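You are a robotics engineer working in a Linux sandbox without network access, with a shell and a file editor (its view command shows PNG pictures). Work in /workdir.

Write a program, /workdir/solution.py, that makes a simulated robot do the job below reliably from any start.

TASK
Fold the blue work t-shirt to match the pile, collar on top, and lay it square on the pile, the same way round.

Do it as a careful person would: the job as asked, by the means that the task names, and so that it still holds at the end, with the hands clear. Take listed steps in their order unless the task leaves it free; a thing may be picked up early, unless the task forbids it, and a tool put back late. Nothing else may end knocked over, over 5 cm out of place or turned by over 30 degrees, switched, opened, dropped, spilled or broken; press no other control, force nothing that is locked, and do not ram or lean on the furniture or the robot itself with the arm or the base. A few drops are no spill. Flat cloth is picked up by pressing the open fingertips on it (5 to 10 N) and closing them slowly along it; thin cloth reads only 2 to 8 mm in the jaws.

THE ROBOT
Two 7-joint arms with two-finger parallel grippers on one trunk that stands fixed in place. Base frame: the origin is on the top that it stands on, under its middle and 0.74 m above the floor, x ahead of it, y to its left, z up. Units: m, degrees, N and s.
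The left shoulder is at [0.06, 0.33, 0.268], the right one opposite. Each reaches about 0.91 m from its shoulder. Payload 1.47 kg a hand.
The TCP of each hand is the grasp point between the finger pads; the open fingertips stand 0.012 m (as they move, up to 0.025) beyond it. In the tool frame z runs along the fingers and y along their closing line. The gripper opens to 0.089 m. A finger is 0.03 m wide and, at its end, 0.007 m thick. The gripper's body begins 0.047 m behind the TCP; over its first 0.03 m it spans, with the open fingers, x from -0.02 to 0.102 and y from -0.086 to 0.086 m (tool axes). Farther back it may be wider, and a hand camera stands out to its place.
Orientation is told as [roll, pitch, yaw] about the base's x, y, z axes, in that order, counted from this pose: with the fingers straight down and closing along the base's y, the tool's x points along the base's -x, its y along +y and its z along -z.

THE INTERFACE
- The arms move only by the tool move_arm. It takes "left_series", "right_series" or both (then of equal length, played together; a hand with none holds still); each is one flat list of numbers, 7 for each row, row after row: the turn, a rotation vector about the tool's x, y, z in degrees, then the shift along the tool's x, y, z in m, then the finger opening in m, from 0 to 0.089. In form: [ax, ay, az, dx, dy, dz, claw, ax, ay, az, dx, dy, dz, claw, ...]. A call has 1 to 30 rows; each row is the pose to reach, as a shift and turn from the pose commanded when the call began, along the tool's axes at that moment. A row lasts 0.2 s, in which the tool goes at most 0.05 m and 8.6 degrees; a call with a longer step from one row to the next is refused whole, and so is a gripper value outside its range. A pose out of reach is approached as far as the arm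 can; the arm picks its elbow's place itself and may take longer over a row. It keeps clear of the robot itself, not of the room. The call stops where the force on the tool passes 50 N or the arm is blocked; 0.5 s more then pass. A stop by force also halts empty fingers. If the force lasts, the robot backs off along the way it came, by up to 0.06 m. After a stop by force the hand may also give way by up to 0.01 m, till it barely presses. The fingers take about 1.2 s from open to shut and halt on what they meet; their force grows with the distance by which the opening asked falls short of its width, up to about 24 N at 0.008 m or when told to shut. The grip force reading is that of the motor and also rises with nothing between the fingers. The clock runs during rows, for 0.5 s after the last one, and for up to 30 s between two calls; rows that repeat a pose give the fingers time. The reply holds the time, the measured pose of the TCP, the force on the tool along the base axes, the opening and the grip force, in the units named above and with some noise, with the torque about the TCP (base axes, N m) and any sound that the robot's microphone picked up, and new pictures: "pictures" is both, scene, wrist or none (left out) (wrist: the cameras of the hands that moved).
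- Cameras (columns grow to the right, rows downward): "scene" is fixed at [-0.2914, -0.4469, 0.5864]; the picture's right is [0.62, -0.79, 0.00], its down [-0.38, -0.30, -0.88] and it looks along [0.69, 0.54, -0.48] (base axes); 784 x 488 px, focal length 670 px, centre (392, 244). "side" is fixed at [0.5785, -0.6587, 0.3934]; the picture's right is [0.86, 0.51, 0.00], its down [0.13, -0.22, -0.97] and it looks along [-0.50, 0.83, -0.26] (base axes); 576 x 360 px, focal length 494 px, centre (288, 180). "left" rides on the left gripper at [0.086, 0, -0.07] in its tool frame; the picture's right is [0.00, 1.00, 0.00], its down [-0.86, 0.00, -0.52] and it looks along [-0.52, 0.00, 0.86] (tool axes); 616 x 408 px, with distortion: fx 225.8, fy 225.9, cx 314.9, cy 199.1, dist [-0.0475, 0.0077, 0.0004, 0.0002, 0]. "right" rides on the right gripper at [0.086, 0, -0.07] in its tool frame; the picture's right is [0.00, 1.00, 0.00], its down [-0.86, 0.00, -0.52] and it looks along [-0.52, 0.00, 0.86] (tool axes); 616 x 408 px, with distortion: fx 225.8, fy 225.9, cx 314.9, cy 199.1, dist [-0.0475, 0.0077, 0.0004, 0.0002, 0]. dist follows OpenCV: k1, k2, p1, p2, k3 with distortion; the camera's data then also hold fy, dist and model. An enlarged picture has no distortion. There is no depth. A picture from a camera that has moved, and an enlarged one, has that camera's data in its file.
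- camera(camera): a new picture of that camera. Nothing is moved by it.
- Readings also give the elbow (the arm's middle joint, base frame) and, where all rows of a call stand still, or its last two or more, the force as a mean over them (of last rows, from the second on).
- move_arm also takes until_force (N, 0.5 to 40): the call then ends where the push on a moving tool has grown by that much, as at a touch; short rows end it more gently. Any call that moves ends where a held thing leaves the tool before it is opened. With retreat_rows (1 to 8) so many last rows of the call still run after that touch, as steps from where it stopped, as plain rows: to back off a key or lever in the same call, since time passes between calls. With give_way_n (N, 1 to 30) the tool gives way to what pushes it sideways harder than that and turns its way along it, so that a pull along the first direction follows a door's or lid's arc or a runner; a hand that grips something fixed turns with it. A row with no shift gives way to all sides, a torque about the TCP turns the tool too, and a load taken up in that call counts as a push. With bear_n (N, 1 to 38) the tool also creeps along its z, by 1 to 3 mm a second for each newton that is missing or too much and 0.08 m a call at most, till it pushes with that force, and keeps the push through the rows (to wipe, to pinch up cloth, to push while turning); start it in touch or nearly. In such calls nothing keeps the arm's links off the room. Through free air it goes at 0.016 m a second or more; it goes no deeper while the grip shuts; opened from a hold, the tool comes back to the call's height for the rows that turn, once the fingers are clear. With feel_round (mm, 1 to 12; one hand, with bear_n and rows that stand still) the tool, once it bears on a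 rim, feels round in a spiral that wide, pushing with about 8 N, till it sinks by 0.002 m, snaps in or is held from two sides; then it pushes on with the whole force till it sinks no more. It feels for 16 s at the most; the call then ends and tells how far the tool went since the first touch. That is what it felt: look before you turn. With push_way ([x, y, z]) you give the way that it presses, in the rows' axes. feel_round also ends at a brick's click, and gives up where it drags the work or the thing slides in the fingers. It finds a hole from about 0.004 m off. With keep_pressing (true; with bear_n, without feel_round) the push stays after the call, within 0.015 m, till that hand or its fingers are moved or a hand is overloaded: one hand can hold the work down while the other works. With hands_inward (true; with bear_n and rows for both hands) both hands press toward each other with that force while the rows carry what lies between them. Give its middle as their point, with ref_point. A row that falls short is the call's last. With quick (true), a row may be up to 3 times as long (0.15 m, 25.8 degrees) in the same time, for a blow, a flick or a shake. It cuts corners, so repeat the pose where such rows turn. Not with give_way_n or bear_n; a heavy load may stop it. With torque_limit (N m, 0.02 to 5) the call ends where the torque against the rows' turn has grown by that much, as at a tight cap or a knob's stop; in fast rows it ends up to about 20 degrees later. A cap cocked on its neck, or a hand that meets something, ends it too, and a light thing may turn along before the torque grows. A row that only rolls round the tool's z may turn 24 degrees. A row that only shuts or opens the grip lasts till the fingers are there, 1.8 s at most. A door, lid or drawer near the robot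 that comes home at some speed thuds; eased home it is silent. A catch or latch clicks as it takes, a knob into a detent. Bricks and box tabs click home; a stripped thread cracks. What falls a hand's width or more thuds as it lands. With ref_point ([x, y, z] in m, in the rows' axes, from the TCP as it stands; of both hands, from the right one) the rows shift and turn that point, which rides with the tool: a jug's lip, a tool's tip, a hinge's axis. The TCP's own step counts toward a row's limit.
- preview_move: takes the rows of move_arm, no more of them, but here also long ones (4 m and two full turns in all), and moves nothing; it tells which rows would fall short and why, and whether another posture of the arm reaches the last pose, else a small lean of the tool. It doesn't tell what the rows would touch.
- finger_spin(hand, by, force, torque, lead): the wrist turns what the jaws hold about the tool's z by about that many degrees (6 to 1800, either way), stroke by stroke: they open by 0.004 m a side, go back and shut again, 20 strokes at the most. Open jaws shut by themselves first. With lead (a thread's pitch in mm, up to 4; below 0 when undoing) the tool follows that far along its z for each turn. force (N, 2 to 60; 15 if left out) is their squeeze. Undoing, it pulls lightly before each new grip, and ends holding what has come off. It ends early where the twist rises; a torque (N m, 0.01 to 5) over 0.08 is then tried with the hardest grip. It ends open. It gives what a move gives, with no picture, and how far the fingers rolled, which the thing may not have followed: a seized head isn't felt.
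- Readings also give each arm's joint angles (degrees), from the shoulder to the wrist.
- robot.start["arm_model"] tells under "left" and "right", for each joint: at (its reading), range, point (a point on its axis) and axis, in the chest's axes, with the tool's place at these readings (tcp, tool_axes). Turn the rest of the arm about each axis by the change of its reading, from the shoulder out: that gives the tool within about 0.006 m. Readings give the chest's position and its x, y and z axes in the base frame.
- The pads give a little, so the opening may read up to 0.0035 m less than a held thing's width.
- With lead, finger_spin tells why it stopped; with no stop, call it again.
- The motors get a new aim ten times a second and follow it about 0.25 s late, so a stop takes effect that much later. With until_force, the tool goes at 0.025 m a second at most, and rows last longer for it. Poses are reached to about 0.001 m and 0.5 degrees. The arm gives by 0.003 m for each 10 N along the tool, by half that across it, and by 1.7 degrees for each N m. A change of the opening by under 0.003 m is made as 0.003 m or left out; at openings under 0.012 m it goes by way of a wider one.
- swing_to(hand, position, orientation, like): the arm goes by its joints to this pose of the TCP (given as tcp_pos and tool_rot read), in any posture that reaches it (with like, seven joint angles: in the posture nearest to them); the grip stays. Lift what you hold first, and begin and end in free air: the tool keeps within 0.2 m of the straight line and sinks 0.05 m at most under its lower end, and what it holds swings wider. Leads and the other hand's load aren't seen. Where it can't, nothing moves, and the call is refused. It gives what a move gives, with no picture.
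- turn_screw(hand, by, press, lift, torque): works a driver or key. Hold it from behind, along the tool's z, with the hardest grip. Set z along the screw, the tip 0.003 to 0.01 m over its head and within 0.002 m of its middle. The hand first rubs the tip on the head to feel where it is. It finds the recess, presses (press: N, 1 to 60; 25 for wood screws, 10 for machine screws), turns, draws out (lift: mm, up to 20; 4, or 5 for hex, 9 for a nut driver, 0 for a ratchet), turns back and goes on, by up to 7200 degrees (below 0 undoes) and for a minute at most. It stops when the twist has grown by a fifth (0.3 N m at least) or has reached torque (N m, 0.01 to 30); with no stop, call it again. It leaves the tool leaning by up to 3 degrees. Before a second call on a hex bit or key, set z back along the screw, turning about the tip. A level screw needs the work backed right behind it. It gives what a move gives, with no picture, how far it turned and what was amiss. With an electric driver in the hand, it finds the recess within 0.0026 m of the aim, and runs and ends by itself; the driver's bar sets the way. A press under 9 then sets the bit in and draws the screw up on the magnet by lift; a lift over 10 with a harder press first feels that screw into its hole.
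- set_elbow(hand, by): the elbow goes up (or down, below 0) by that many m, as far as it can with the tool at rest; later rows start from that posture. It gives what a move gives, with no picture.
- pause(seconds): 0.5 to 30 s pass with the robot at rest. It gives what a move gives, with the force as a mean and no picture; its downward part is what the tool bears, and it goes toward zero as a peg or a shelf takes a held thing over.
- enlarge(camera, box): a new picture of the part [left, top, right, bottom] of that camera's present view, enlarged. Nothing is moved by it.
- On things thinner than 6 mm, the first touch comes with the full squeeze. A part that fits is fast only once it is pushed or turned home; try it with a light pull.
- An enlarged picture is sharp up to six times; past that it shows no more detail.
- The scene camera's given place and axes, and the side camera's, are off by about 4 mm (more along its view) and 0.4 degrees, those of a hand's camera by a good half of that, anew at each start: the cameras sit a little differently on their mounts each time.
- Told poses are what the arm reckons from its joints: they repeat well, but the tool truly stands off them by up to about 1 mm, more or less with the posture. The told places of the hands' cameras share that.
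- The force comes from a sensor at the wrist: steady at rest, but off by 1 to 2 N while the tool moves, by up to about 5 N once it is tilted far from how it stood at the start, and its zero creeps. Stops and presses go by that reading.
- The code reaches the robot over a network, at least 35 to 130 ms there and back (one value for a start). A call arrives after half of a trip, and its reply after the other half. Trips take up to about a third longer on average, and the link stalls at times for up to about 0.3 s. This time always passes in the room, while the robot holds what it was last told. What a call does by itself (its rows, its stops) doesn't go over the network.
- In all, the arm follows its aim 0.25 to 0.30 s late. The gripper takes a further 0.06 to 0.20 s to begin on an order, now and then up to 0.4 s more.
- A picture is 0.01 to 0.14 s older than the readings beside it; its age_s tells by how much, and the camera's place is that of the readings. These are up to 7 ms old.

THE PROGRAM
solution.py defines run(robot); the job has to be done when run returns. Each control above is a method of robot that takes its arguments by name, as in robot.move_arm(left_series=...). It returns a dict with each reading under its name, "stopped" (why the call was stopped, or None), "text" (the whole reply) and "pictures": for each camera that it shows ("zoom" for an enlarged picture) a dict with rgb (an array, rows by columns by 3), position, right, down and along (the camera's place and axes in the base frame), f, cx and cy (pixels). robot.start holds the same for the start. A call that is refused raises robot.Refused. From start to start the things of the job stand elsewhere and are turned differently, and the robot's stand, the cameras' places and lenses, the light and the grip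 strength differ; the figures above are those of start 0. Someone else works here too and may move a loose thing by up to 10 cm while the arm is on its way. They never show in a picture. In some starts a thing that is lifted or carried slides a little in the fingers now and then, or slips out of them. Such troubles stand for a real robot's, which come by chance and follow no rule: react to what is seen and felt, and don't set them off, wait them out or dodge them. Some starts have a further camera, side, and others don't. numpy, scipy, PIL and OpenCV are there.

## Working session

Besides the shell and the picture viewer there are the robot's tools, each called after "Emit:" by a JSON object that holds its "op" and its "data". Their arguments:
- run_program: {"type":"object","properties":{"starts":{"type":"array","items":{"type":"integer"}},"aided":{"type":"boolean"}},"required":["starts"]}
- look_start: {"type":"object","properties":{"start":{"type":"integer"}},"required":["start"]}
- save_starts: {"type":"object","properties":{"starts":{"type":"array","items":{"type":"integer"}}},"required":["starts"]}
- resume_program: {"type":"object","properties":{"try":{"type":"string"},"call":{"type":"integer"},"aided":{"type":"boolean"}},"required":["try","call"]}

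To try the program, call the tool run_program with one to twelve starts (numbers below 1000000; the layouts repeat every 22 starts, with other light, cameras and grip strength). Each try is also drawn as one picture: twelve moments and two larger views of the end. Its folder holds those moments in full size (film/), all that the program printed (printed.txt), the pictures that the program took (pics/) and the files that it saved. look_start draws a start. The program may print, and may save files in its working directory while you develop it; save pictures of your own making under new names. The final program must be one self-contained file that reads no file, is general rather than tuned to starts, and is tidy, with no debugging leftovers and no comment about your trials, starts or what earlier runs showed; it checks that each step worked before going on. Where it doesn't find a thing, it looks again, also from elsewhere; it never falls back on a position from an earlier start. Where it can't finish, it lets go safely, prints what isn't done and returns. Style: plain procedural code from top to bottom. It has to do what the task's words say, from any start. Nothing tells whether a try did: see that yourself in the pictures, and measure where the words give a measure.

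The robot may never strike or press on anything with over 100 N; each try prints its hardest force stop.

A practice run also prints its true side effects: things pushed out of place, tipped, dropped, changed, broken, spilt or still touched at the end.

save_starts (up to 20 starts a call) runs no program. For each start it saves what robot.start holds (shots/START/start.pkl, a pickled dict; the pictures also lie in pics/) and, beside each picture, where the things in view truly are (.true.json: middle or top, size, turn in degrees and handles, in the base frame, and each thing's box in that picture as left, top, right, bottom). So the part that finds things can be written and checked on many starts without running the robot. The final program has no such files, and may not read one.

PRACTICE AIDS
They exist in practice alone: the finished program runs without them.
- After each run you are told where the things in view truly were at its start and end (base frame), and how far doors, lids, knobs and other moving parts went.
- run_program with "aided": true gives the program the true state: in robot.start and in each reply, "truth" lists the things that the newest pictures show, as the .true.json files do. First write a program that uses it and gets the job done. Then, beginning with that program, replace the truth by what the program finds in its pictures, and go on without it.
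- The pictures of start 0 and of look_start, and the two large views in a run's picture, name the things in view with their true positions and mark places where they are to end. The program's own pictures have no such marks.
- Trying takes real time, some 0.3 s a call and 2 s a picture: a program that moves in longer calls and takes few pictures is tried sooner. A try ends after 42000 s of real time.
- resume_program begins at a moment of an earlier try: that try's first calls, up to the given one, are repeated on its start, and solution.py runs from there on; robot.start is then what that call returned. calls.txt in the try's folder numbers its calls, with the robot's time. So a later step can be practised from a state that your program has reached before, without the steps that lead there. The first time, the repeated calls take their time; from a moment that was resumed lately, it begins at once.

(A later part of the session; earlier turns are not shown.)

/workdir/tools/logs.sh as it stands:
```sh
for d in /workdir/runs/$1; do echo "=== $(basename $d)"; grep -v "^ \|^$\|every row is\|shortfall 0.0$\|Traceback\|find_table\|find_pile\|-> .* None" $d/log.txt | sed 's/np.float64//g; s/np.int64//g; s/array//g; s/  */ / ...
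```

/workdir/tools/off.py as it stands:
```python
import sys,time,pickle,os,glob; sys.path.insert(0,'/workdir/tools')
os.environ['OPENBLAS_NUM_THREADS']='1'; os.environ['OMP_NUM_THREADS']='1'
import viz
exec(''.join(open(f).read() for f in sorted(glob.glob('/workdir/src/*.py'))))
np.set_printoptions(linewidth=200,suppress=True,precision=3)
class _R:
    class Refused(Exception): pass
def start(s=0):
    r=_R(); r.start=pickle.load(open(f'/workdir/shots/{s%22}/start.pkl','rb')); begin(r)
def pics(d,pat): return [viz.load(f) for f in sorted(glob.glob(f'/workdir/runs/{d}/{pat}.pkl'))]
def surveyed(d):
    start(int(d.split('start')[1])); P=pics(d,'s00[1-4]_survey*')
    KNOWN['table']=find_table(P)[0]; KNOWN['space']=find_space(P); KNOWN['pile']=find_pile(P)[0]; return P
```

Emit:
{"op": "run_program", "data": {"starts": [113,118,110,116,111,128,117,127,129,122,125,120]}}

```text
start 113: the program ran to its end; ended at 333 s after 120 calls; force stops 0; side effects: none; picture: runs/036_start113/film.png
truly, at the start (base frame, m): blue work t-shirt middle [0.293, 0.327, 0.019], its own corners (two of the hem, then the upper outer ends) [[0.279, 0.09, 0.002], [0.301, 0.55, 0.002], [0.243, 0.627, 0.018], [0.28, 0.023, 0.012]], the middle of its top edge [0.209, 0.361, 0.034], 30% lying open; folded work t-shirt middle [0.362, -0.247, 0.049], turned 95.0 degrees; folded work t-shirt middle [0.353, -0.249, 0.029], turned 96.0 degrees; folded work t-shirt middle [0.347, -0.253, 0.009], turned 93.0 degrees
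truly, at the end (base frame, m): blue work t-shirt middle [0.376, -0.253, 0.077], its own corners (two of the hem, then the upper outer ends) [[0.246, -0.34, 0.062], [0.248, -0.26, 0.069], [0.295, -0.265, 0.081], [0.272, -0.237, 0.093]], the middle of its top edge [0.194, -0.26, 0.06], 26% lying open

start 118: the program ran to its end; ended at 319 s after 119 calls; force stops 0; side effects: none; picture: runs/036_start118/film.png
truly, at the start (base frame, m): blue work t-shirt middle [0.283, 0.324, 0.018], its own corners (two of the hem, then the upper outer ends) [[0.195, 0.105, 0.002], [0.36, 0.537, 0.002], [0.333, 0.622, 0.02], [0.182, 0.035, 0.015]], the middle of its top edge [0.196, 0.368, 0.018], 31% lying open; folded work t-shirt middle [0.351, -0.26, 0.049], turned 98.0 degrees
truly, at the end (base frame, m): blue work t-shirt middle [0.365, -0.264, 0.078], its own corners (two of the hem, then the upper outer ends) [[0.232, -0.358, 0.064], [0.244, -0.229, 0.069], [0.275, -0.226, 0.085], [0.259, -0.257, 0.082]], the middle of its top edge [0.183, -0.28, 0.072], 26% lying open

start 110: the program ran to its end; ended at 354 s after 123 calls; force stops 0; side effects: none; picture: runs/036_start110/film.png
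truly, at the start (base frame, m): blue work t-shirt middle [0.246, -0.046, 0.019], its own corners (two of the hem, then the upper outer ends) [[0.33, -0.265, 0.002], [0.164, 0.165, 0.001], [0.09, 0.211, 0.021], [0.361, -0.33, 0.013]], the middle of its top edge [0.156, -0.067, 0.015], 30% lying open
truly, at the end (base frame, m): blue work t-shirt middle [0.197, -0.585, 0.073], its own corners (two of the hem, then the upper outer ends) [[0.058, -0.636, 0.069], [0.05, -0.496, 0.066], [0.097, -0.547, 0.073], [0.122, -0.566, 0.087]], the middle of its top edge [0.018, -0.578, 0.061], 28% lying open

start 116: the program ran to its end; ended at 342 s after 122 calls; force stops 0; side effects: none; picture: runs/036_start116/film.png
truly, at the start (base frame, m): blue work t-shirt middle [0.207, -0.007, 0.019], its own corners (two of the hem, then the upper outer ends) [[0.198, -0.244, 0.002], [0.221, 0.219, 0.001], [0.162, 0.295, 0.017], [0.202, -0.311, 0.015]], the middle of its top edge [0.122, 0.013, 0.03], 30% lying open
truly, at the end (base frame, m): blue work t-shirt middle [0.202, -0.565, 0.074], its own corners (two of the hem, then the upper outer ends) [[0.058, -0.621, 0.069], [0.087, -0.469, 0.06], [0.1, -0.51, 0.062], [0.121, -0.564, 0.078]], the middle of its top edge [0.018, -0.556, 0.061], 30% lying open

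start 111: the program ran to its end; ended at 348 s after 125 calls; force stops 0; side effects: none; picture: runs/036_start111/film.png
truly, at the start (base frame, m): blue work t-shirt middle [0.218, 0.029, 0.022], its own corners (two of the hem, then the upper outer ends) [[0.403, -0.119, 0.002], [0.044, 0.171, 0.002], [-0.056, 0.157, 0.02], [0.461, -0.167, 0.009]], the middle of its top edge [0.208, 0.021, 0.047], 28% lying open
truly, at the end (base frame, m): blue work t-shirt middle [0.613, -0.422, 0.073], its own corners (two of the hem, then the upper outer ends) [[0.54, -0.587, 0.064], [0.457, -0.46, 0.075], [0.549, -0.47, 0.084], [0.56, -0.49, 0.068]], the middle of its top edge [0.471, -0.524, 0.061], 29% lying open

start 128: the program ran to its end; ended at 342 s after 123 calls; force stops 0; side effects: none; picture: runs/036_start128/film.png
truly, at the start (base frame, m): blue work t-shirt middle [0.189, 0.013, 0.02], its own corners (two of the hem, then the upper outer ends) [[0.353, -0.155, 0.002], [0.022, 0.168, 0.002], [-0.076, 0.173, 0.013], [0.418, -0.188, 0.017]], the middle of its top edge [0.171, 0.004, 0.042], 28% lying open; folded work t-shirt middle [0.578, -0.443, 0.049], turned 128.0 degrees; folded work t-shirt middle [0.563, -0.441, 0.029], turned 129.0 degrees; folded work t-shirt middle [0.562, -0.448, 0.009], turned 127.0 degrees
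truly, at the end (base frame, m): blue work t-shirt middle [0.592, -0.436, 0.073], its own corners (two of the hem, then the upper outer ends) [[0.528, -0.593, 0.065], [0.454, -0.507, 0.07], [0.506, -0.471, 0.072], [0.517, -0.484, 0.083]], the middle of its top edge [0.453, -0.55, 0.061], 27% lying open

start 117: the program ran to its end; ended at 336 s after 125 calls; force stops 0; side effects: none; picture: runs/036_start117/film.png
truly, at the start (base frame, m): blue work t-shirt middle [0.222, 0.047, 0.019], its own corners (two of the hem, then the upper outer ends) [[0.221, 0.281, 0.002], [0.236, -0.182, 0.002], [0.296, -0.239, 0.013], [0.207, 0.347, 0.017]], the middle of its top edge [0.305, 0.033, 0.038], 30% lying open
truly, at the end (base frame, m): blue work t-shirt middle [0.215, 0.576, 0.073], its own corners (two of the hem, then the upper outer ends) [[0.336, 0.687, 0.072], [0.341, 0.538, 0.064], [0.319, 0.547, 0.08], [0.312, 0.572, 0.081]], the middle of its top edge [0.404, 0.571, 0.061], 29% lying open

start 127: the program ran to its end; ended at 333 s after 125 calls; force stops 0; side effects: none; picture: runs/036_start127/film.png
truly, at the start (base frame, m): blue work t-shirt middle [0.206, 0.053, 0.02], its own corners (two of the hem, then the upper outer ends) [[0.295, 0.269, 0.002], [0.121, -0.157, 0.001], [0.153, -0.241, 0.017], [0.324, 0.341, 0.012]], the middle of its top edge [0.229, 0.014, 0.047], 29% lying open; folded work t-shirt middle [0.251, 0.57, 0.049], turned -85.0 degrees; folded work t-shirt middle [0.26, 0.572, 0.029], turned -84.0 degrees
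truly, at the end (base frame, m): blue work t-shirt middle [0.238, 0.562, 0.074], its own corners (two of the hem, then the upper outer ends) [[0.381, 0.637, 0.068], [0.384, 0.479, 0.074], [0.328, 0.562, 0.088], [0.305, 0.601, 0.071]], the middle of its top edge [0.412, 0.558, 0.061], 27% lying open

start 129: the program ran to its end; ended at 346 s after 123 calls; force stops 0; side effects: none; picture: runs/036_start129/film.png
truly, at the start (base frame, m): blue work t-shirt middle [0.299, 0.019, 0.019], its own corners (two of the hem, then the upper outer ends) [[0.481, -0.129, 0.002], [0.118, 0.157, 0.002], [0.023, 0.153, 0.015], [0.543, -0.165, 0.017]], the middle of its top edge [0.226, -0.053, 0.008], 30% lying open; folded work t-shirt middle [0.563, -0.408, 0.049], turned 139.0 degrees
truly, at the end (base frame, m): blue work t-shirt middle [0.572, -0.399, 0.072], its own corners (two of the hem, then the upper outer ends) [[0.542, -0.568, 0.07], [0.453, -0.474, 0.068], [0.503, -0.442, 0.067], [0.499, -0.473, 0.08]], the middle of its top edge [0.457, -0.538, 0.061], 28% lying open

start 122: the program ran to its end; ended at 340 s after 123 calls; force stops 0; side effects: none; picture: runs/036_start122/film.png
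truly, at the start (base frame, m): blue work t-shirt middle [0.26, 0.023, 0.019], its own corners (two of the hem, then the upper outer ends) [[0.441, -0.123, 0.002], [0.079, 0.161, 0.002], [-0.006, 0.16, 0.012], [0.504, -0.163, 0.016]], the middle of its top edge [0.177, -0.057, 0.005], 30% lying open; folded work t-shirt middle [0.559, -0.438, 0.049], turned 128.0 degrees; folded work t-shirt middle [0.544, -0.436, 0.029], turned 129.0 degrees; folded work t-shirt middle [0.543, -0.443, 0.009], turned 126.0 degrees
truly, at the end (base frame, m): blue work t-shirt middle [0.57, -0.423, 0.073], its own corners (two of the hem, then the upper outer ends) [[0.55, -0.608, 0.06], [0.449, -0.48, 0.074], [0.483, -0.473, 0.072], [0.537, -0.518, 0.087]], the middle of its top edge [0.415, -0.518, 0.061], 29% lying open

start 125: the program ran to its end; ended at 655 s after 217 calls; force stops 0; side effects: work tee is still touched; picture: runs/036_start125/film.png
truly, at the start (base frame, m): blue work t-shirt middle [0.209, 0.049, 0.02], its own corners (two of the hem, then the upper outer ends) [[0.403, -0.089, 0.002], [0.021, 0.173, 0.002], [-0.078, 0.17, 0.024], [0.463, -0.13, 0.013]], the middle of its top edge [0.186, 0.021, 0.041], 29% lying open; folded work t-shirt middle [0.557, -0.352, 0.049], turned 140.0 degrees; folded work t-shirt middle [0.552, -0.36, 0.029], turned 141.0 degrees; folded work t-shirt middle [0.551, -0.366, 0.009], turned 138.0 degrees
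truly, at the end (base frame, m): blue work t-shirt middle [0.268, 0.002, 0.018], its own corners (two of the hem, then the upper outer ends) [[0.464, 0.044, 0.001], [0.239, 0.144, 0.002], [0.201, 0.057, 0.001], [0.272, -0.069, 0.006]], the middle of its top edge [0.103, -0.109, 0.002], 32% lying open
Setback in lay_on_pile: the sides are not folded evenly
Setback in fold_sides: the hem does not lie open
Setback in open_hem: a move was stopped: stopped in row 8 (left hand): the arm was blocked (arm near the robot's body); the commanded pose is now the measured one
Setback in open_hem: the arms do not reach
Setback in open_hem: the arms do not reach
Setback in open_hem: a move was stopped: stopped in row 9 (left hand): the arm was blocked (arm near the robot's body); the commanded pose is now the measured one
Setback in open_hem: a move was stopped: stopped in row 8 (left hand): the arm was blocked (arm near the robot's body); the commanded pose is now the measured one
Not done: Hang the shirt from its sleeves and lay it down with its hem open. Hang the shirt from its hem and lay it down flat. Fold both sides of the shirt under it. Halve the shirt and lay it on the pile. Check that the folded shirt lies square on the pile.

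start 120: the program ran to its end; ended at 351 s after 124 calls; force stops 0; side effects: none; picture: runs/036_start120/film.png
truly, at the start (base frame, m): blue work t-shirt middle [0.273, -0.003, 0.02], its own corners (two of the hem, then the upper outer ends) [[0.187, -0.225, 0.002], [0.351, 0.211, 0.002], [0.321, 0.3, 0.016], [0.175, -0.293, 0.017]], the middle of its top edge [0.24, 0.03, 0.058], 28% lying open
truly, at the end (base frame, m): blue work t-shirt middle [0.149, -0.561, 0.075], its own corners (two of the hem, then the upper outer ends) [[0.026, -0.664, 0.069], [0.012, -0.506, 0.068], [0.041, -0.54, 0.078], [0.051, -0.579, 0.071]], the middle of its top edge [-0.032, -0.555, 0.061], 27% lying open
```

```bash
cd /workdir; ls runs | grep -E '^03[3-5]' | tr '\n' ' '; python3 tools/packs.py '036*' 440 1 1; python3 tools/tops.py '036_start125' .003 '' 5; cat tools/packs.py; bash tools/logs.sh '036_start125' xxxx | cut -c1-200 | sed -n '1,200p' | grep -vE 'every row|shortfall .0$|->'
```

```text
# per run: pile before / pack after in the pile's frame, then oblique zooms
exec(open('/workdir/tools/off.py').read())
ims=[]; S=int(sys.argv[2]) if len(sys.argv)>2 else 380; N=int(sys.argv[3]) if len(sys.argv)>3 else 4
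def raw(p,U,h):
    r=np.concatenate([U,np.full(U.shape[:-1]+(1,),h)],-1)-p['position']; d=r@p['along']
    return cv2.remap(p['rgb'],np.float32(p['cx']+p['f']*(r@p['right'])/d-.5),np.float32(p['cy']+p.get('fy',p['f'])*(r@p['down'])/d-.5),cv2.INTER_AREA)
for d in sorted(sum([glob.glob('runs/'+p) for p in sys.argv[1].split(',')],[])):
    fs=sorted(glob.glob(d+'/s*pack*zoom.pkl')); groups=[]
    for f in fs:
        n=int(os.path.basename(f)[1:4])
        if not groups or n>last+1: groups.append([])
        groups[-1].append(f); last=n
    if len(sys.argv)>4: groups=groups[-int(sys.argv[4]):]
    for g in groups:
        P=[viz.load(f) for f in g]; pile=P[0]['known']['pile']; P.sort(key=lambda p:np.linalg.norm(p['position'][:2]-pile[:2]))
        res=.46/S; L=np.stack(np.meshgrid(*[np.arange(S)*-res+.23]*2,indexing='ij'),-1)
        im=np.uint8(255*(raw(P[0],from_frame(pile,L),.072)/255)**.75).copy(); px=lambda q:np.int32((.23-np.array(q))/res)[::-1]
        cv2.rectangle(im,px((.18,.14)),px((-.18,-.14)),(255,0,0),1)
        for t in P[0]['truth'] or []:
            if t['name'].startswith('blue'):
                for k,Q in enumerate(t['own_corners']+[t['neck']]): q=px(to_frame(pile,Q)); cv2.circle(im,q,2,(255,0,0),-1); cv2.putText(im,'0123N'[k],q+[3,0],0,.4,(255,0,0),1)
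        row=[viz.label(im,d.split('/')[1].replace('_start',' ')+' '+os.path.basename(g[0])[:4])]
        for p in P[1:N]: s=S/max(p['rgb'].shape[:2]); row.append(np.uint8(255*(cv2.resize(p['rgb'],None,fx=s,fy=s,interpolation=cv2.INTER_AREA)/255)**.75))
        ims+=row+[np.zeros((1,1,3),np.uint8)]*(N-len(row))
viz.tile(ims,N*(1800//S//N),'view/a.jpg')
=== 036_start125
[0 0] == survey () wall 0
[11 21] at [.381 .24 .525] [ .501 -.345 .49 ] err [. .] dq [1. 1.] w [88.8 88.8] F [. .]
[12 21] find_print [ .603 -.299 -130.588]
[12 21] find_print [ .603 -.299 -130.588]
[12 21] find_print [ .603 -.299 -130.588]
[12 21] == open_hem () wall 30
[13 25] at [.38 .239 .525] [ .38 -.239 .524] err [. .001] dq [. 1.] w [88.8 88.8] F [1. 1.]
[17 27] just_inside [[-.059 .179] [ .453 -.108]]
[17 27] plans 9 19.6s [57, 60, 61, 62] price 44 40.0 [ .087 .123 .409 -.26 ]
[20 60] at [-.057 .177 .128] [ .454 -.108 .129] err [.002 .001] dq [7. .] w [88.8 88.8] F [. 1.]
[24 62] at [-.054 .178 .008] [ .452 -.108 .008] err [. .001] dq [12. 1.] w [44.9 45.1] F [. .]
[25 70] pinched [-.054 .178 .006] [ .454 -.107 .003] [4.8 4. ]
[26 71] at [-.033 .171 .126] [ .452 -.138 .124] err [.003 .007] dq [9. 1.] w [4.8 3.6] F [. 1.]
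[27 75] at [.237 .272 .559] [ .593 -.139 .558] err [.002 .001] dq [6. 1.] w [4.3 3.6] F [1. 1.]
[31 82] at [.038 .127 .211] [ .399 -.306 .21 ] err [.001 .002] dq [3. .] w [4.3 3.6] F [. 1.]
[34 84] at [.086 .127 .08 ] [ .405 -.262 .08 ] err [.001 .001] dq [3. 1.] w [4.3 3.6] F [1. 1.]
[36 86] at [.083 .124 .178] [ .408 -.262 .179] err [.001 .001] dq [3. .] w [34.3 34.8] F [. 1.]
[36 86] == lay_flat () wall 717
[37 92] at [.38 .237 .525] [ .38 -.241 .525] err [.003 .001] dq [1. .] w [88.8 88.8] F [1. 1.]
[41 95] corners_toward [[ .252 .246] [ .555 -.086]]
[41 95] plans 4 14.2s [34, 36, 37, 38] price 17 45.0 [ .237 .253 .537 -.047]
[44 121] at [.251 .21 .126] [ .516 -.081 .131] err [.002 .003] dq [. 3.] w [88.8 88.8] F [1. .]
[48 123] at [.249 .209 .009] [ .515 -.084 .008] err [.001 .001] dq [1. 2.] w [49.6 49.9] F [. 1.]
[49 127] pinched [.25 .209 .004] [ .516 -.083 .003] [3.6 4. ]
[50 129] at [.237 .204 .136] [ .5 -.094 .135] err [.002 .005] dq [2. .] w [3.6 4. ] F [1. 1.]
[51 133] at [ .016 -.002 .692] [ .299 -.27 .693] err [.002 .002] dq [5. 1.] w [3.2 4. ] F [1. 1.]
[52 136] stop stopped in row 9 (left hand): the force on the tool changed 
[55 139] at [.187 .197 .389] [ .474 -.096 .39 ] err [.001 .001] dq [2. 1.] w [3.6 4. ] F [3. 2.]
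[56 142] at [.244 .252 .013] [ .53 -.042 .015] err [. .003] dq [3. 1.] w [3.2 4. ] F [2. 2.]
[58 145] at [.246 .252 .107] [ .53 -.039 .113] err [.001 . ] dq [1. 2.] w [35.2 34.8] F [. 1.]
[58 145] == fold_sides () wall 1209
[59 149] at [.381 .237 .525] [ .379 -.239 .525] err [.003 .002] dq [3. 1.] w [88.8 88.3] F [1. 1.]
[63 154] corners_toward [[ .251 .289] [ .569 -.032]]
[63 154] find_shoulder (([ .133, -.14 , 222.755]), (.0010306040031362981))
[63 154] creases .005439660844269759
[63 154] find_shoulder (([ .127, -.138, 216.755]), (.0028922212870890448))
[63 154] creases .009398820276088658
[63 154] plans 24 26.8s [64, 66, 67, 68] price 44 85.0 [ .381 .101 .33 -.487]
[66 193] at [ .463 -.012 .131] [ .25 -.198 .127] err [.003 .001] dq [4. 3.] w [88.8 88.3] F [1. 1.]
[70 195] at [ .462 -.007 .008] [ .246 -.199 .008] err [.001 .001] dq [ 2. 29.] w [60. 59.5] F [1. .]
[71 200] pinched [ .465 -.009 .002] [ .247 -.198 .005] [4. 4.8]
[72 202] at [ .46 -.002 .125] [ .242 -.213 .126] err [.005 .003] dq [ 2. 18.] w [4. 4.8] F [. 1.]
[73 205] at [.363 .07 .506] [ .317 -.46 .507] err [.001 .001] dq [ 4. 21.] w [4. 4.8] F [1. 1.]
[77 212] at [.137 .125 .252] [ .08 -.459 .252] err [.001 .002] dq [1. 6.] w [4. 4.8] F [4. 3.]
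[80 215] at [.378 .1 .016] [ .33 -.485 .019] err [.003 .002] dq [1. 9.] w [4. 4.8] F [1. 1.]
[82 217] at [.383 .098 .116] [ .332 -.486 .116] err [. .001] dq [2. 8.] w [34.8 34.8] F [. 1.]
[82 217] == lay_on_pile () wall 1858
[83 222] at [.381 .24 .526] [ .38 -.24 .525] err [. .] dq [3. 1.] w [88.8 88.8] F [. 1.]
[86 231] at [.381 .24 .525] [ .501 -.352 .488] err [. .002] dq [2. .] w [88.8 88.8] F [. .]
[87 231] find_print [ .604 -.298 -130.629]
[87 231] find_print [ .604 -.298 -130.629]
[87 231] find_print [ .604 -.298 -130.629]
[88 235] at [.381 .24 .526] [ .379 -.24 .526] err [. .001] dq [. .] w [88.8 88.8] F [. 1.]
[92 237] find_print [ .248 -.269 -94.741]
[92 237] PRINT Setback in lay_on_pile: the sides are not folded evenly
[92 237] == lay_flat () wall 1916
[94 237] corners_toward [[.13 .155] [.402 .151]]
[94 237] plans 4 11.5s [31, 32, 36, 37] price 17 45.0 [ .237 .253 .537 -.047]
[97 262] at [.154 .128 .126] [.373 .124 .129] err [.002 .001] dq [6. 1.] w [88.8 88.8] F [. 1.]
[101 264] at [.157 .128 .008] [.373 .123 .009] err [.001 .001] dq [9. .] w [49.9 49.9] F [. .]
[102 268] pinched [.159 .127 .005] [.371 .125 .005] [3.2 6.7]
[103 270] at [.151 .122 .136] [.364 .103 .133] err [.004 .008] dq [7. 1.] w [3.2 6.5] F [4. 4.]
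[104 274] at [ .079 -.067 .691] [ .236 -.206 .695] err [.003 .001] dq [8. 1.] w [2.9 6.5] F [4. 4.]
[105 275] stop stopped in row 2 (left hand): the force on the tool changed 
[108 278] at [.265 .108 .391] [ .401 -.024 .389] err [.003 .008] dq [1. 1.] w [2.9 6.5] F [1. 1.]
[109 282] at [.322 .171 .015] [.452 .039 .014] err [.002 .002] dq [2. .] w [2.9 6.5] F [1. .]
[111 285] at [.323 .168 .108] [.452 .037 .113] err [.001 .001] dq [1. .] w [34.8 35.2] F [1. 1.]
[111 285] == fold_sides () wall 2429
[112 290] at [.381 .237 .526] [ .381 -.241 .524] err [.003 .002] dq [1. 1.] w [88.8 88.8] F [1. 1.]
[116 296] corners_toward [[.321 .199] [.491 .037]]
[116 296] PRINT Setback in fold_sides: the hem does not lie open
[116 296] == open_hem () wall 2658
[118 296] corners_toward [[ .213 -.198] [ .025 -.039]]
[118 296] just_inside [[ .218 -.177] [ .052 -.033]]
[118 296] plans 9 65.2s [141, 142, 157, 158] price 44 40.0 [ .037 .081 .359 -.302]
[121 335] at [ .053 -.068 .161] [ .215 -.183 .126] err [.002 .002] dq [11. .] w [88.8 88.8] F [1. 1.]
[125 337] STOPPED move_arm stopped in row 8 (left hand): the arm was blocked (arm near the robot's body); the commanded pose is now the measured one [ 76. 33. 3. 105. 16. 89. 16.] [ 14. -5. 16. 151. 1
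[125 337] PRINT Setback in open_hem: a move was stopped: stopped in row 8 (left hand): the arm was blocked (arm near the robot's body); the commanded pose is now the measured one
[126 338] !! move_arm left hand out of reach, approached as far as the arm can row 1 (row 1: the arm would meet the robot's body; short by .015 m and 3.0 degrees)
[126 338] at [ .05 -.032 .046] [ .212 -.179 .033] err [.016 .001] dq [11. .] w [44.9 44.9] F [1. .]
[128 340] at [ .053 -.069 .16 ] [ .216 -.181 .127] err [.001 . ] dq [14. .] w [34.8 34.8] F [. 1.]
[128 340] == open_hem () wall 3510
[129 346] at [.382 .239 .526] [ .382 -.241 .524] err [.001 .003] dq [. .] w [88.8 88.8] F [. 1.]
[133 348] corners_toward [[ .214 -.198] [ .027 -.037]]
[133 348] just_inside [[ .218 -.177] [ .052 -.032]]
[133 348] plans 9 58.3s [142, 143, 144, 146] price 44 40.0 [ .037 .081 .359 -.302]
[136 388] at [ .048 -.066 .166] [ .215 -.18 .127] err [.001 .001] dq [4. 8.] w [88.8 88.8] F [. 1.]
[137 388] !! preview_move left hand would fall short row 2 (row 2: the arm would meet the robot's body; short by .024 m and 5.0 degrees; another posture of the arm reaches the last pose)
[137 388] shortfall .024
[138 393] at [.379 .239 .527] [ .38 -.24 .525] err [.001 . ] dq [1. .] w [88.8 88.8] F [1. 1.]
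[141 402] at [ .053 -.068 .165] [ .215 -.179 .127] err [.004 .001] dq [2. 2.] w [88.8 88.8] F [. 1.]
[142 402] !! preview_move left hand would fall short row 2 (row 2: the arm would meet the robot's body; short by .023 m and 5.0 degrees; another posture of the arm reaches the last pose)
[142 402] shortfall .023
[143 408] at [.38 .24 .526] [ .379 -.24 .527] err [.001 .002] dq [4. 1.] w [88.8 88.8] F [1. .]
[146 416] at [ .058 -.066 .165] [ .214 -.182 .127] err [.002 .002] dq [1. 2.] w [88.8 88.8] F [1. .]
[147 416] !! preview_move left hand would fall short row 2 (row 2: the arm would meet the robot's body; short by .025 m and 4.0 degrees; another posture of the arm reaches the last pose)
[147 416] shortfall .025
[148 421] at [.38 .238 .528] [ .38 -.239 .526] err [.002 .001] dq [2. 2.] w [88.8 88.8] F [1. 1.]
[151 430] at [ .042 -.06 .164] [ .217 -.178 .128] err [.003 . ] dq [2. 5.] w [88.8 88.8] F [1. 1.]
[152 430] !! preview_move left hand would fall short row 2 (row 2: the arm would meet the robot's body; short by .025 m and 4.0 degrees; another posture of the arm reaches the last pose)
[152 430] shortfall .025
[152 430] PRINT Setback in open_hem: the arms do not reach
[152 430] == open_hem () wall 4336
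[152 430] way crowded .6 .0
[153 437] at [.381 .239 .526] [ .381 -.238 .526] err [.001 .002] dq [2. 1.] w [88.8 88.8] F [1. .]
[157 440] corners_toward [[ .212 -.198] [ .027 -.038]]
[157 440] just_inside [[ .217 -.177] [ .053 -.032]]
[157 440] plans 9 52.9s [141, 142, 142, 143] price 44 40.0 [ .037 .081 .359 -.302]
[160 479] at [ .058 -.068 .158] [ .213 -.18 .127] err [.001 .001] dq [10. 8.] w [88.8 88.8] F [1. 1.]
[161 479] !! preview_move left hand would fall short row 2 (row 2: the arm would meet the robot's body; short by .023 m and 5.0 degrees; another posture of the arm reaches the last pose)
[161 479] shortfall .023
[162 484] at [.378 .241 .527] [ .38 -.241 .525] err [.003 .001] dq [3. 1.] w [88.8 88.8] F [. .]
[165 492] at [ .062 -.065 .16 ] [ .214 -.18 .125] err [.003 .001] dq [11. 3.] w [88.8 88.8] F [1. 1.]
[166 492] !! preview_move left hand would fall short row 2 (row 2: the arm would meet the robot's body; short by .024 m and 4.0 degrees; another posture of the arm reaches the last pose)
[166 492] shortfall .024
[167 497] at [.38 .239 .527] [ .381 -.24 .526] err [.001 .001] dq [1. .] w [88.8 88.8] F [1. 1.]
[170 505] at [ .056 -.067 .164] [ .215 -.18 .126] err [.002 . ] dq [11. 1.] w [88.8 88.8] F [1. 1.]
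[171 505] !! preview_move left hand would fall short row 2 (row 2: the arm would meet the robot's body; short by .022 m and 3.0 degrees; another posture of the arm reaches the last pose)
[171 505] shortfall .022
[172 511] at [.38 .241 .526] [ .38 -.239 .526] err [.002 .001] dq [1. 1.] w [88.8 88.8] F [1. .]
[175 519] at [ .058 -.049 .154] [ .214 -.182 .127] err [.001 .002] dq [18. .] w [88.8 88.8] F [1. .]
[176 519] !! preview_move left hand would fall short row 2 (row 2: the arm would meet the robot's body; short by .022 m and 8.0 degrees; another posture of the arm reaches the last pose)
[176 519] shortfall .022
[176 519] PRINT Setback in open_hem: the arms do not reach
[176 519] == open_hem () wall 5193
[177 524] at [.379 .242 .524] [ .382 -.24 .525] err [.002 .002] dq [1. 4.] w [88.8 88.8] F [1. .]
[181 528] corners_toward [[ .213 -.198] [ .025 -.037]]
[181 528] just_inside [[ .218 -.177] [ .051 -.032]]
[181 528] plans 9 52.4s [147, 149, 151, 152] price 44 40.0 [ .037 .081 .359 -.302]
[184 565] at [ .046 -.062 .169] [ .217 -.182 .125] err [.001 .001] dq [6. 1.] w [88.8 88.8] F [1. .]
[185 565] !! preview_move left hand would fall short row 2 (row 2: the arm would meet the robot's body; short by .024 m and 4.0 degrees; another posture of the arm reaches the last pose)
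[185 565] shortfall .024
[186 571] at [.38 .24 .526] [ .382 -.241 .525] err [.001 .002] dq [1. 1.] w [88.8 88.8] F [. 1.]
[189 579] at [ .053 -.069 .161] [ .214 -.181 .128] err [.001 .002] dq [5. 4.] w [88.8 88.8] F [1. 1.]
[190 579] !! preview_move left hand would fall short row 2 (row 2: the arm would meet the robot's body; short by .023 m and 5.0 degrees; another posture of the arm reaches the last pose)
[190 579] shortfall .023
[191 584] at [.381 .242 .525] [ .383 -.238 .526] err [.003 .002] dq [2. 3.] w [88.8 88.8] F [. 1.]
[194 592] at [ .056 -.065 .169] [ .216 -.181 .127] err [.001 .002] dq [9. 1.] w [88.8 88.8] F [1. 1.]
[198 595] STOPPED move_arm stopped in row 9 (left hand): the arm was blocked (arm near the robot's body); the commanded pose is now the measured one [ 90. 28. -11. 110. 20. 84. 12.] [ 16. -10. 17. 154
[198 595] PRINT Setback in open_hem: a move was stopped: stopped in row 9 (left hand): the arm was blocked (arm near the robot's body); the commanded pose is now the measured one
[199 596] !! move_arm left hand out of reach, approached as far as the arm can row 1 (row 1: the arm would meet the robot's body; short by .013 m and 1.0 degrees)
[199 596] at [ .051 -.033 .045] [ .212 -.178 .033] err [.014 .001] dq [4. 1.] w [45.1 44.9] F [1. .]
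[201 598] at [ .056 -.066 .169] [ .216 -.179 .128] err [. .] dq [6. 1.] w [35.2 34.8] F [1. 1.]
[201 598] == open_hem () wall 5894
[202 604] at [.381 .239 .527] [ .382 -.24 .525] err [.001 .001] dq [1. .] w [88.8 88.8] F [1. 1.]
[206 606] corners_toward [[ .212 -.198] [ .027 -.038]]
[206 606] just_inside [[ .217 -.177] [ .053 -.033]]
[206 606] plans 9 58.5s [142, 142, 144, 145] price 44 40.0 [ .037 .081 .359 -.302]
[209 645] at [ .049 -.058 .163] [ .213 -.18 .126] err [.003 . ] dq [3. 6.] w [88.8 88.8] F [1. 1.]
[213 647] STOPPED move_arm stopped in row 8 (left hand): the arm was blocked (arm near the robot's body); the commanded pose is now the measured one [ 52. 35. 31. 108. 2. 85. 26.] [ 88. -20. -59. 156.
[213 647] PRINT Setback in open_hem: a move was stopped: stopped in row 8 (left hand): the arm was blocked (arm near the robot's body); the commanded pose is now the measured one
[214 648] !! move_arm left hand out of reach, approached as far as the arm can row 1 (row 1: the arm would meet the robot's body; short by .015 m and 2.0 degrees)
[214 648] at [ .051 -.031 .047] [ .211 -.176 .033] err [.017 .001] dq [4. 9.] w [45.1 44.9] F [1. .]
[216 650] at [ .052 -.059 .164] [ .214 -.18 .126] err [.001 .001] dq [2. 8.] w [35.2 34.8] F [1. 1.]
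[217 655] at [.379 .239 .527] [ .381 -.24 .524] err [.002 .002] dq [1. .] w [88.8 88.8] F [1. 1.]
[217 655] PRINT Not done: Hang the shirt from its sleeves and lay it down with its hem open. Hang the shirt from its hem and lay it down flat. Fold both sides of the shirt under it. Halve the shirt an
[217 655] END wall 6427
```

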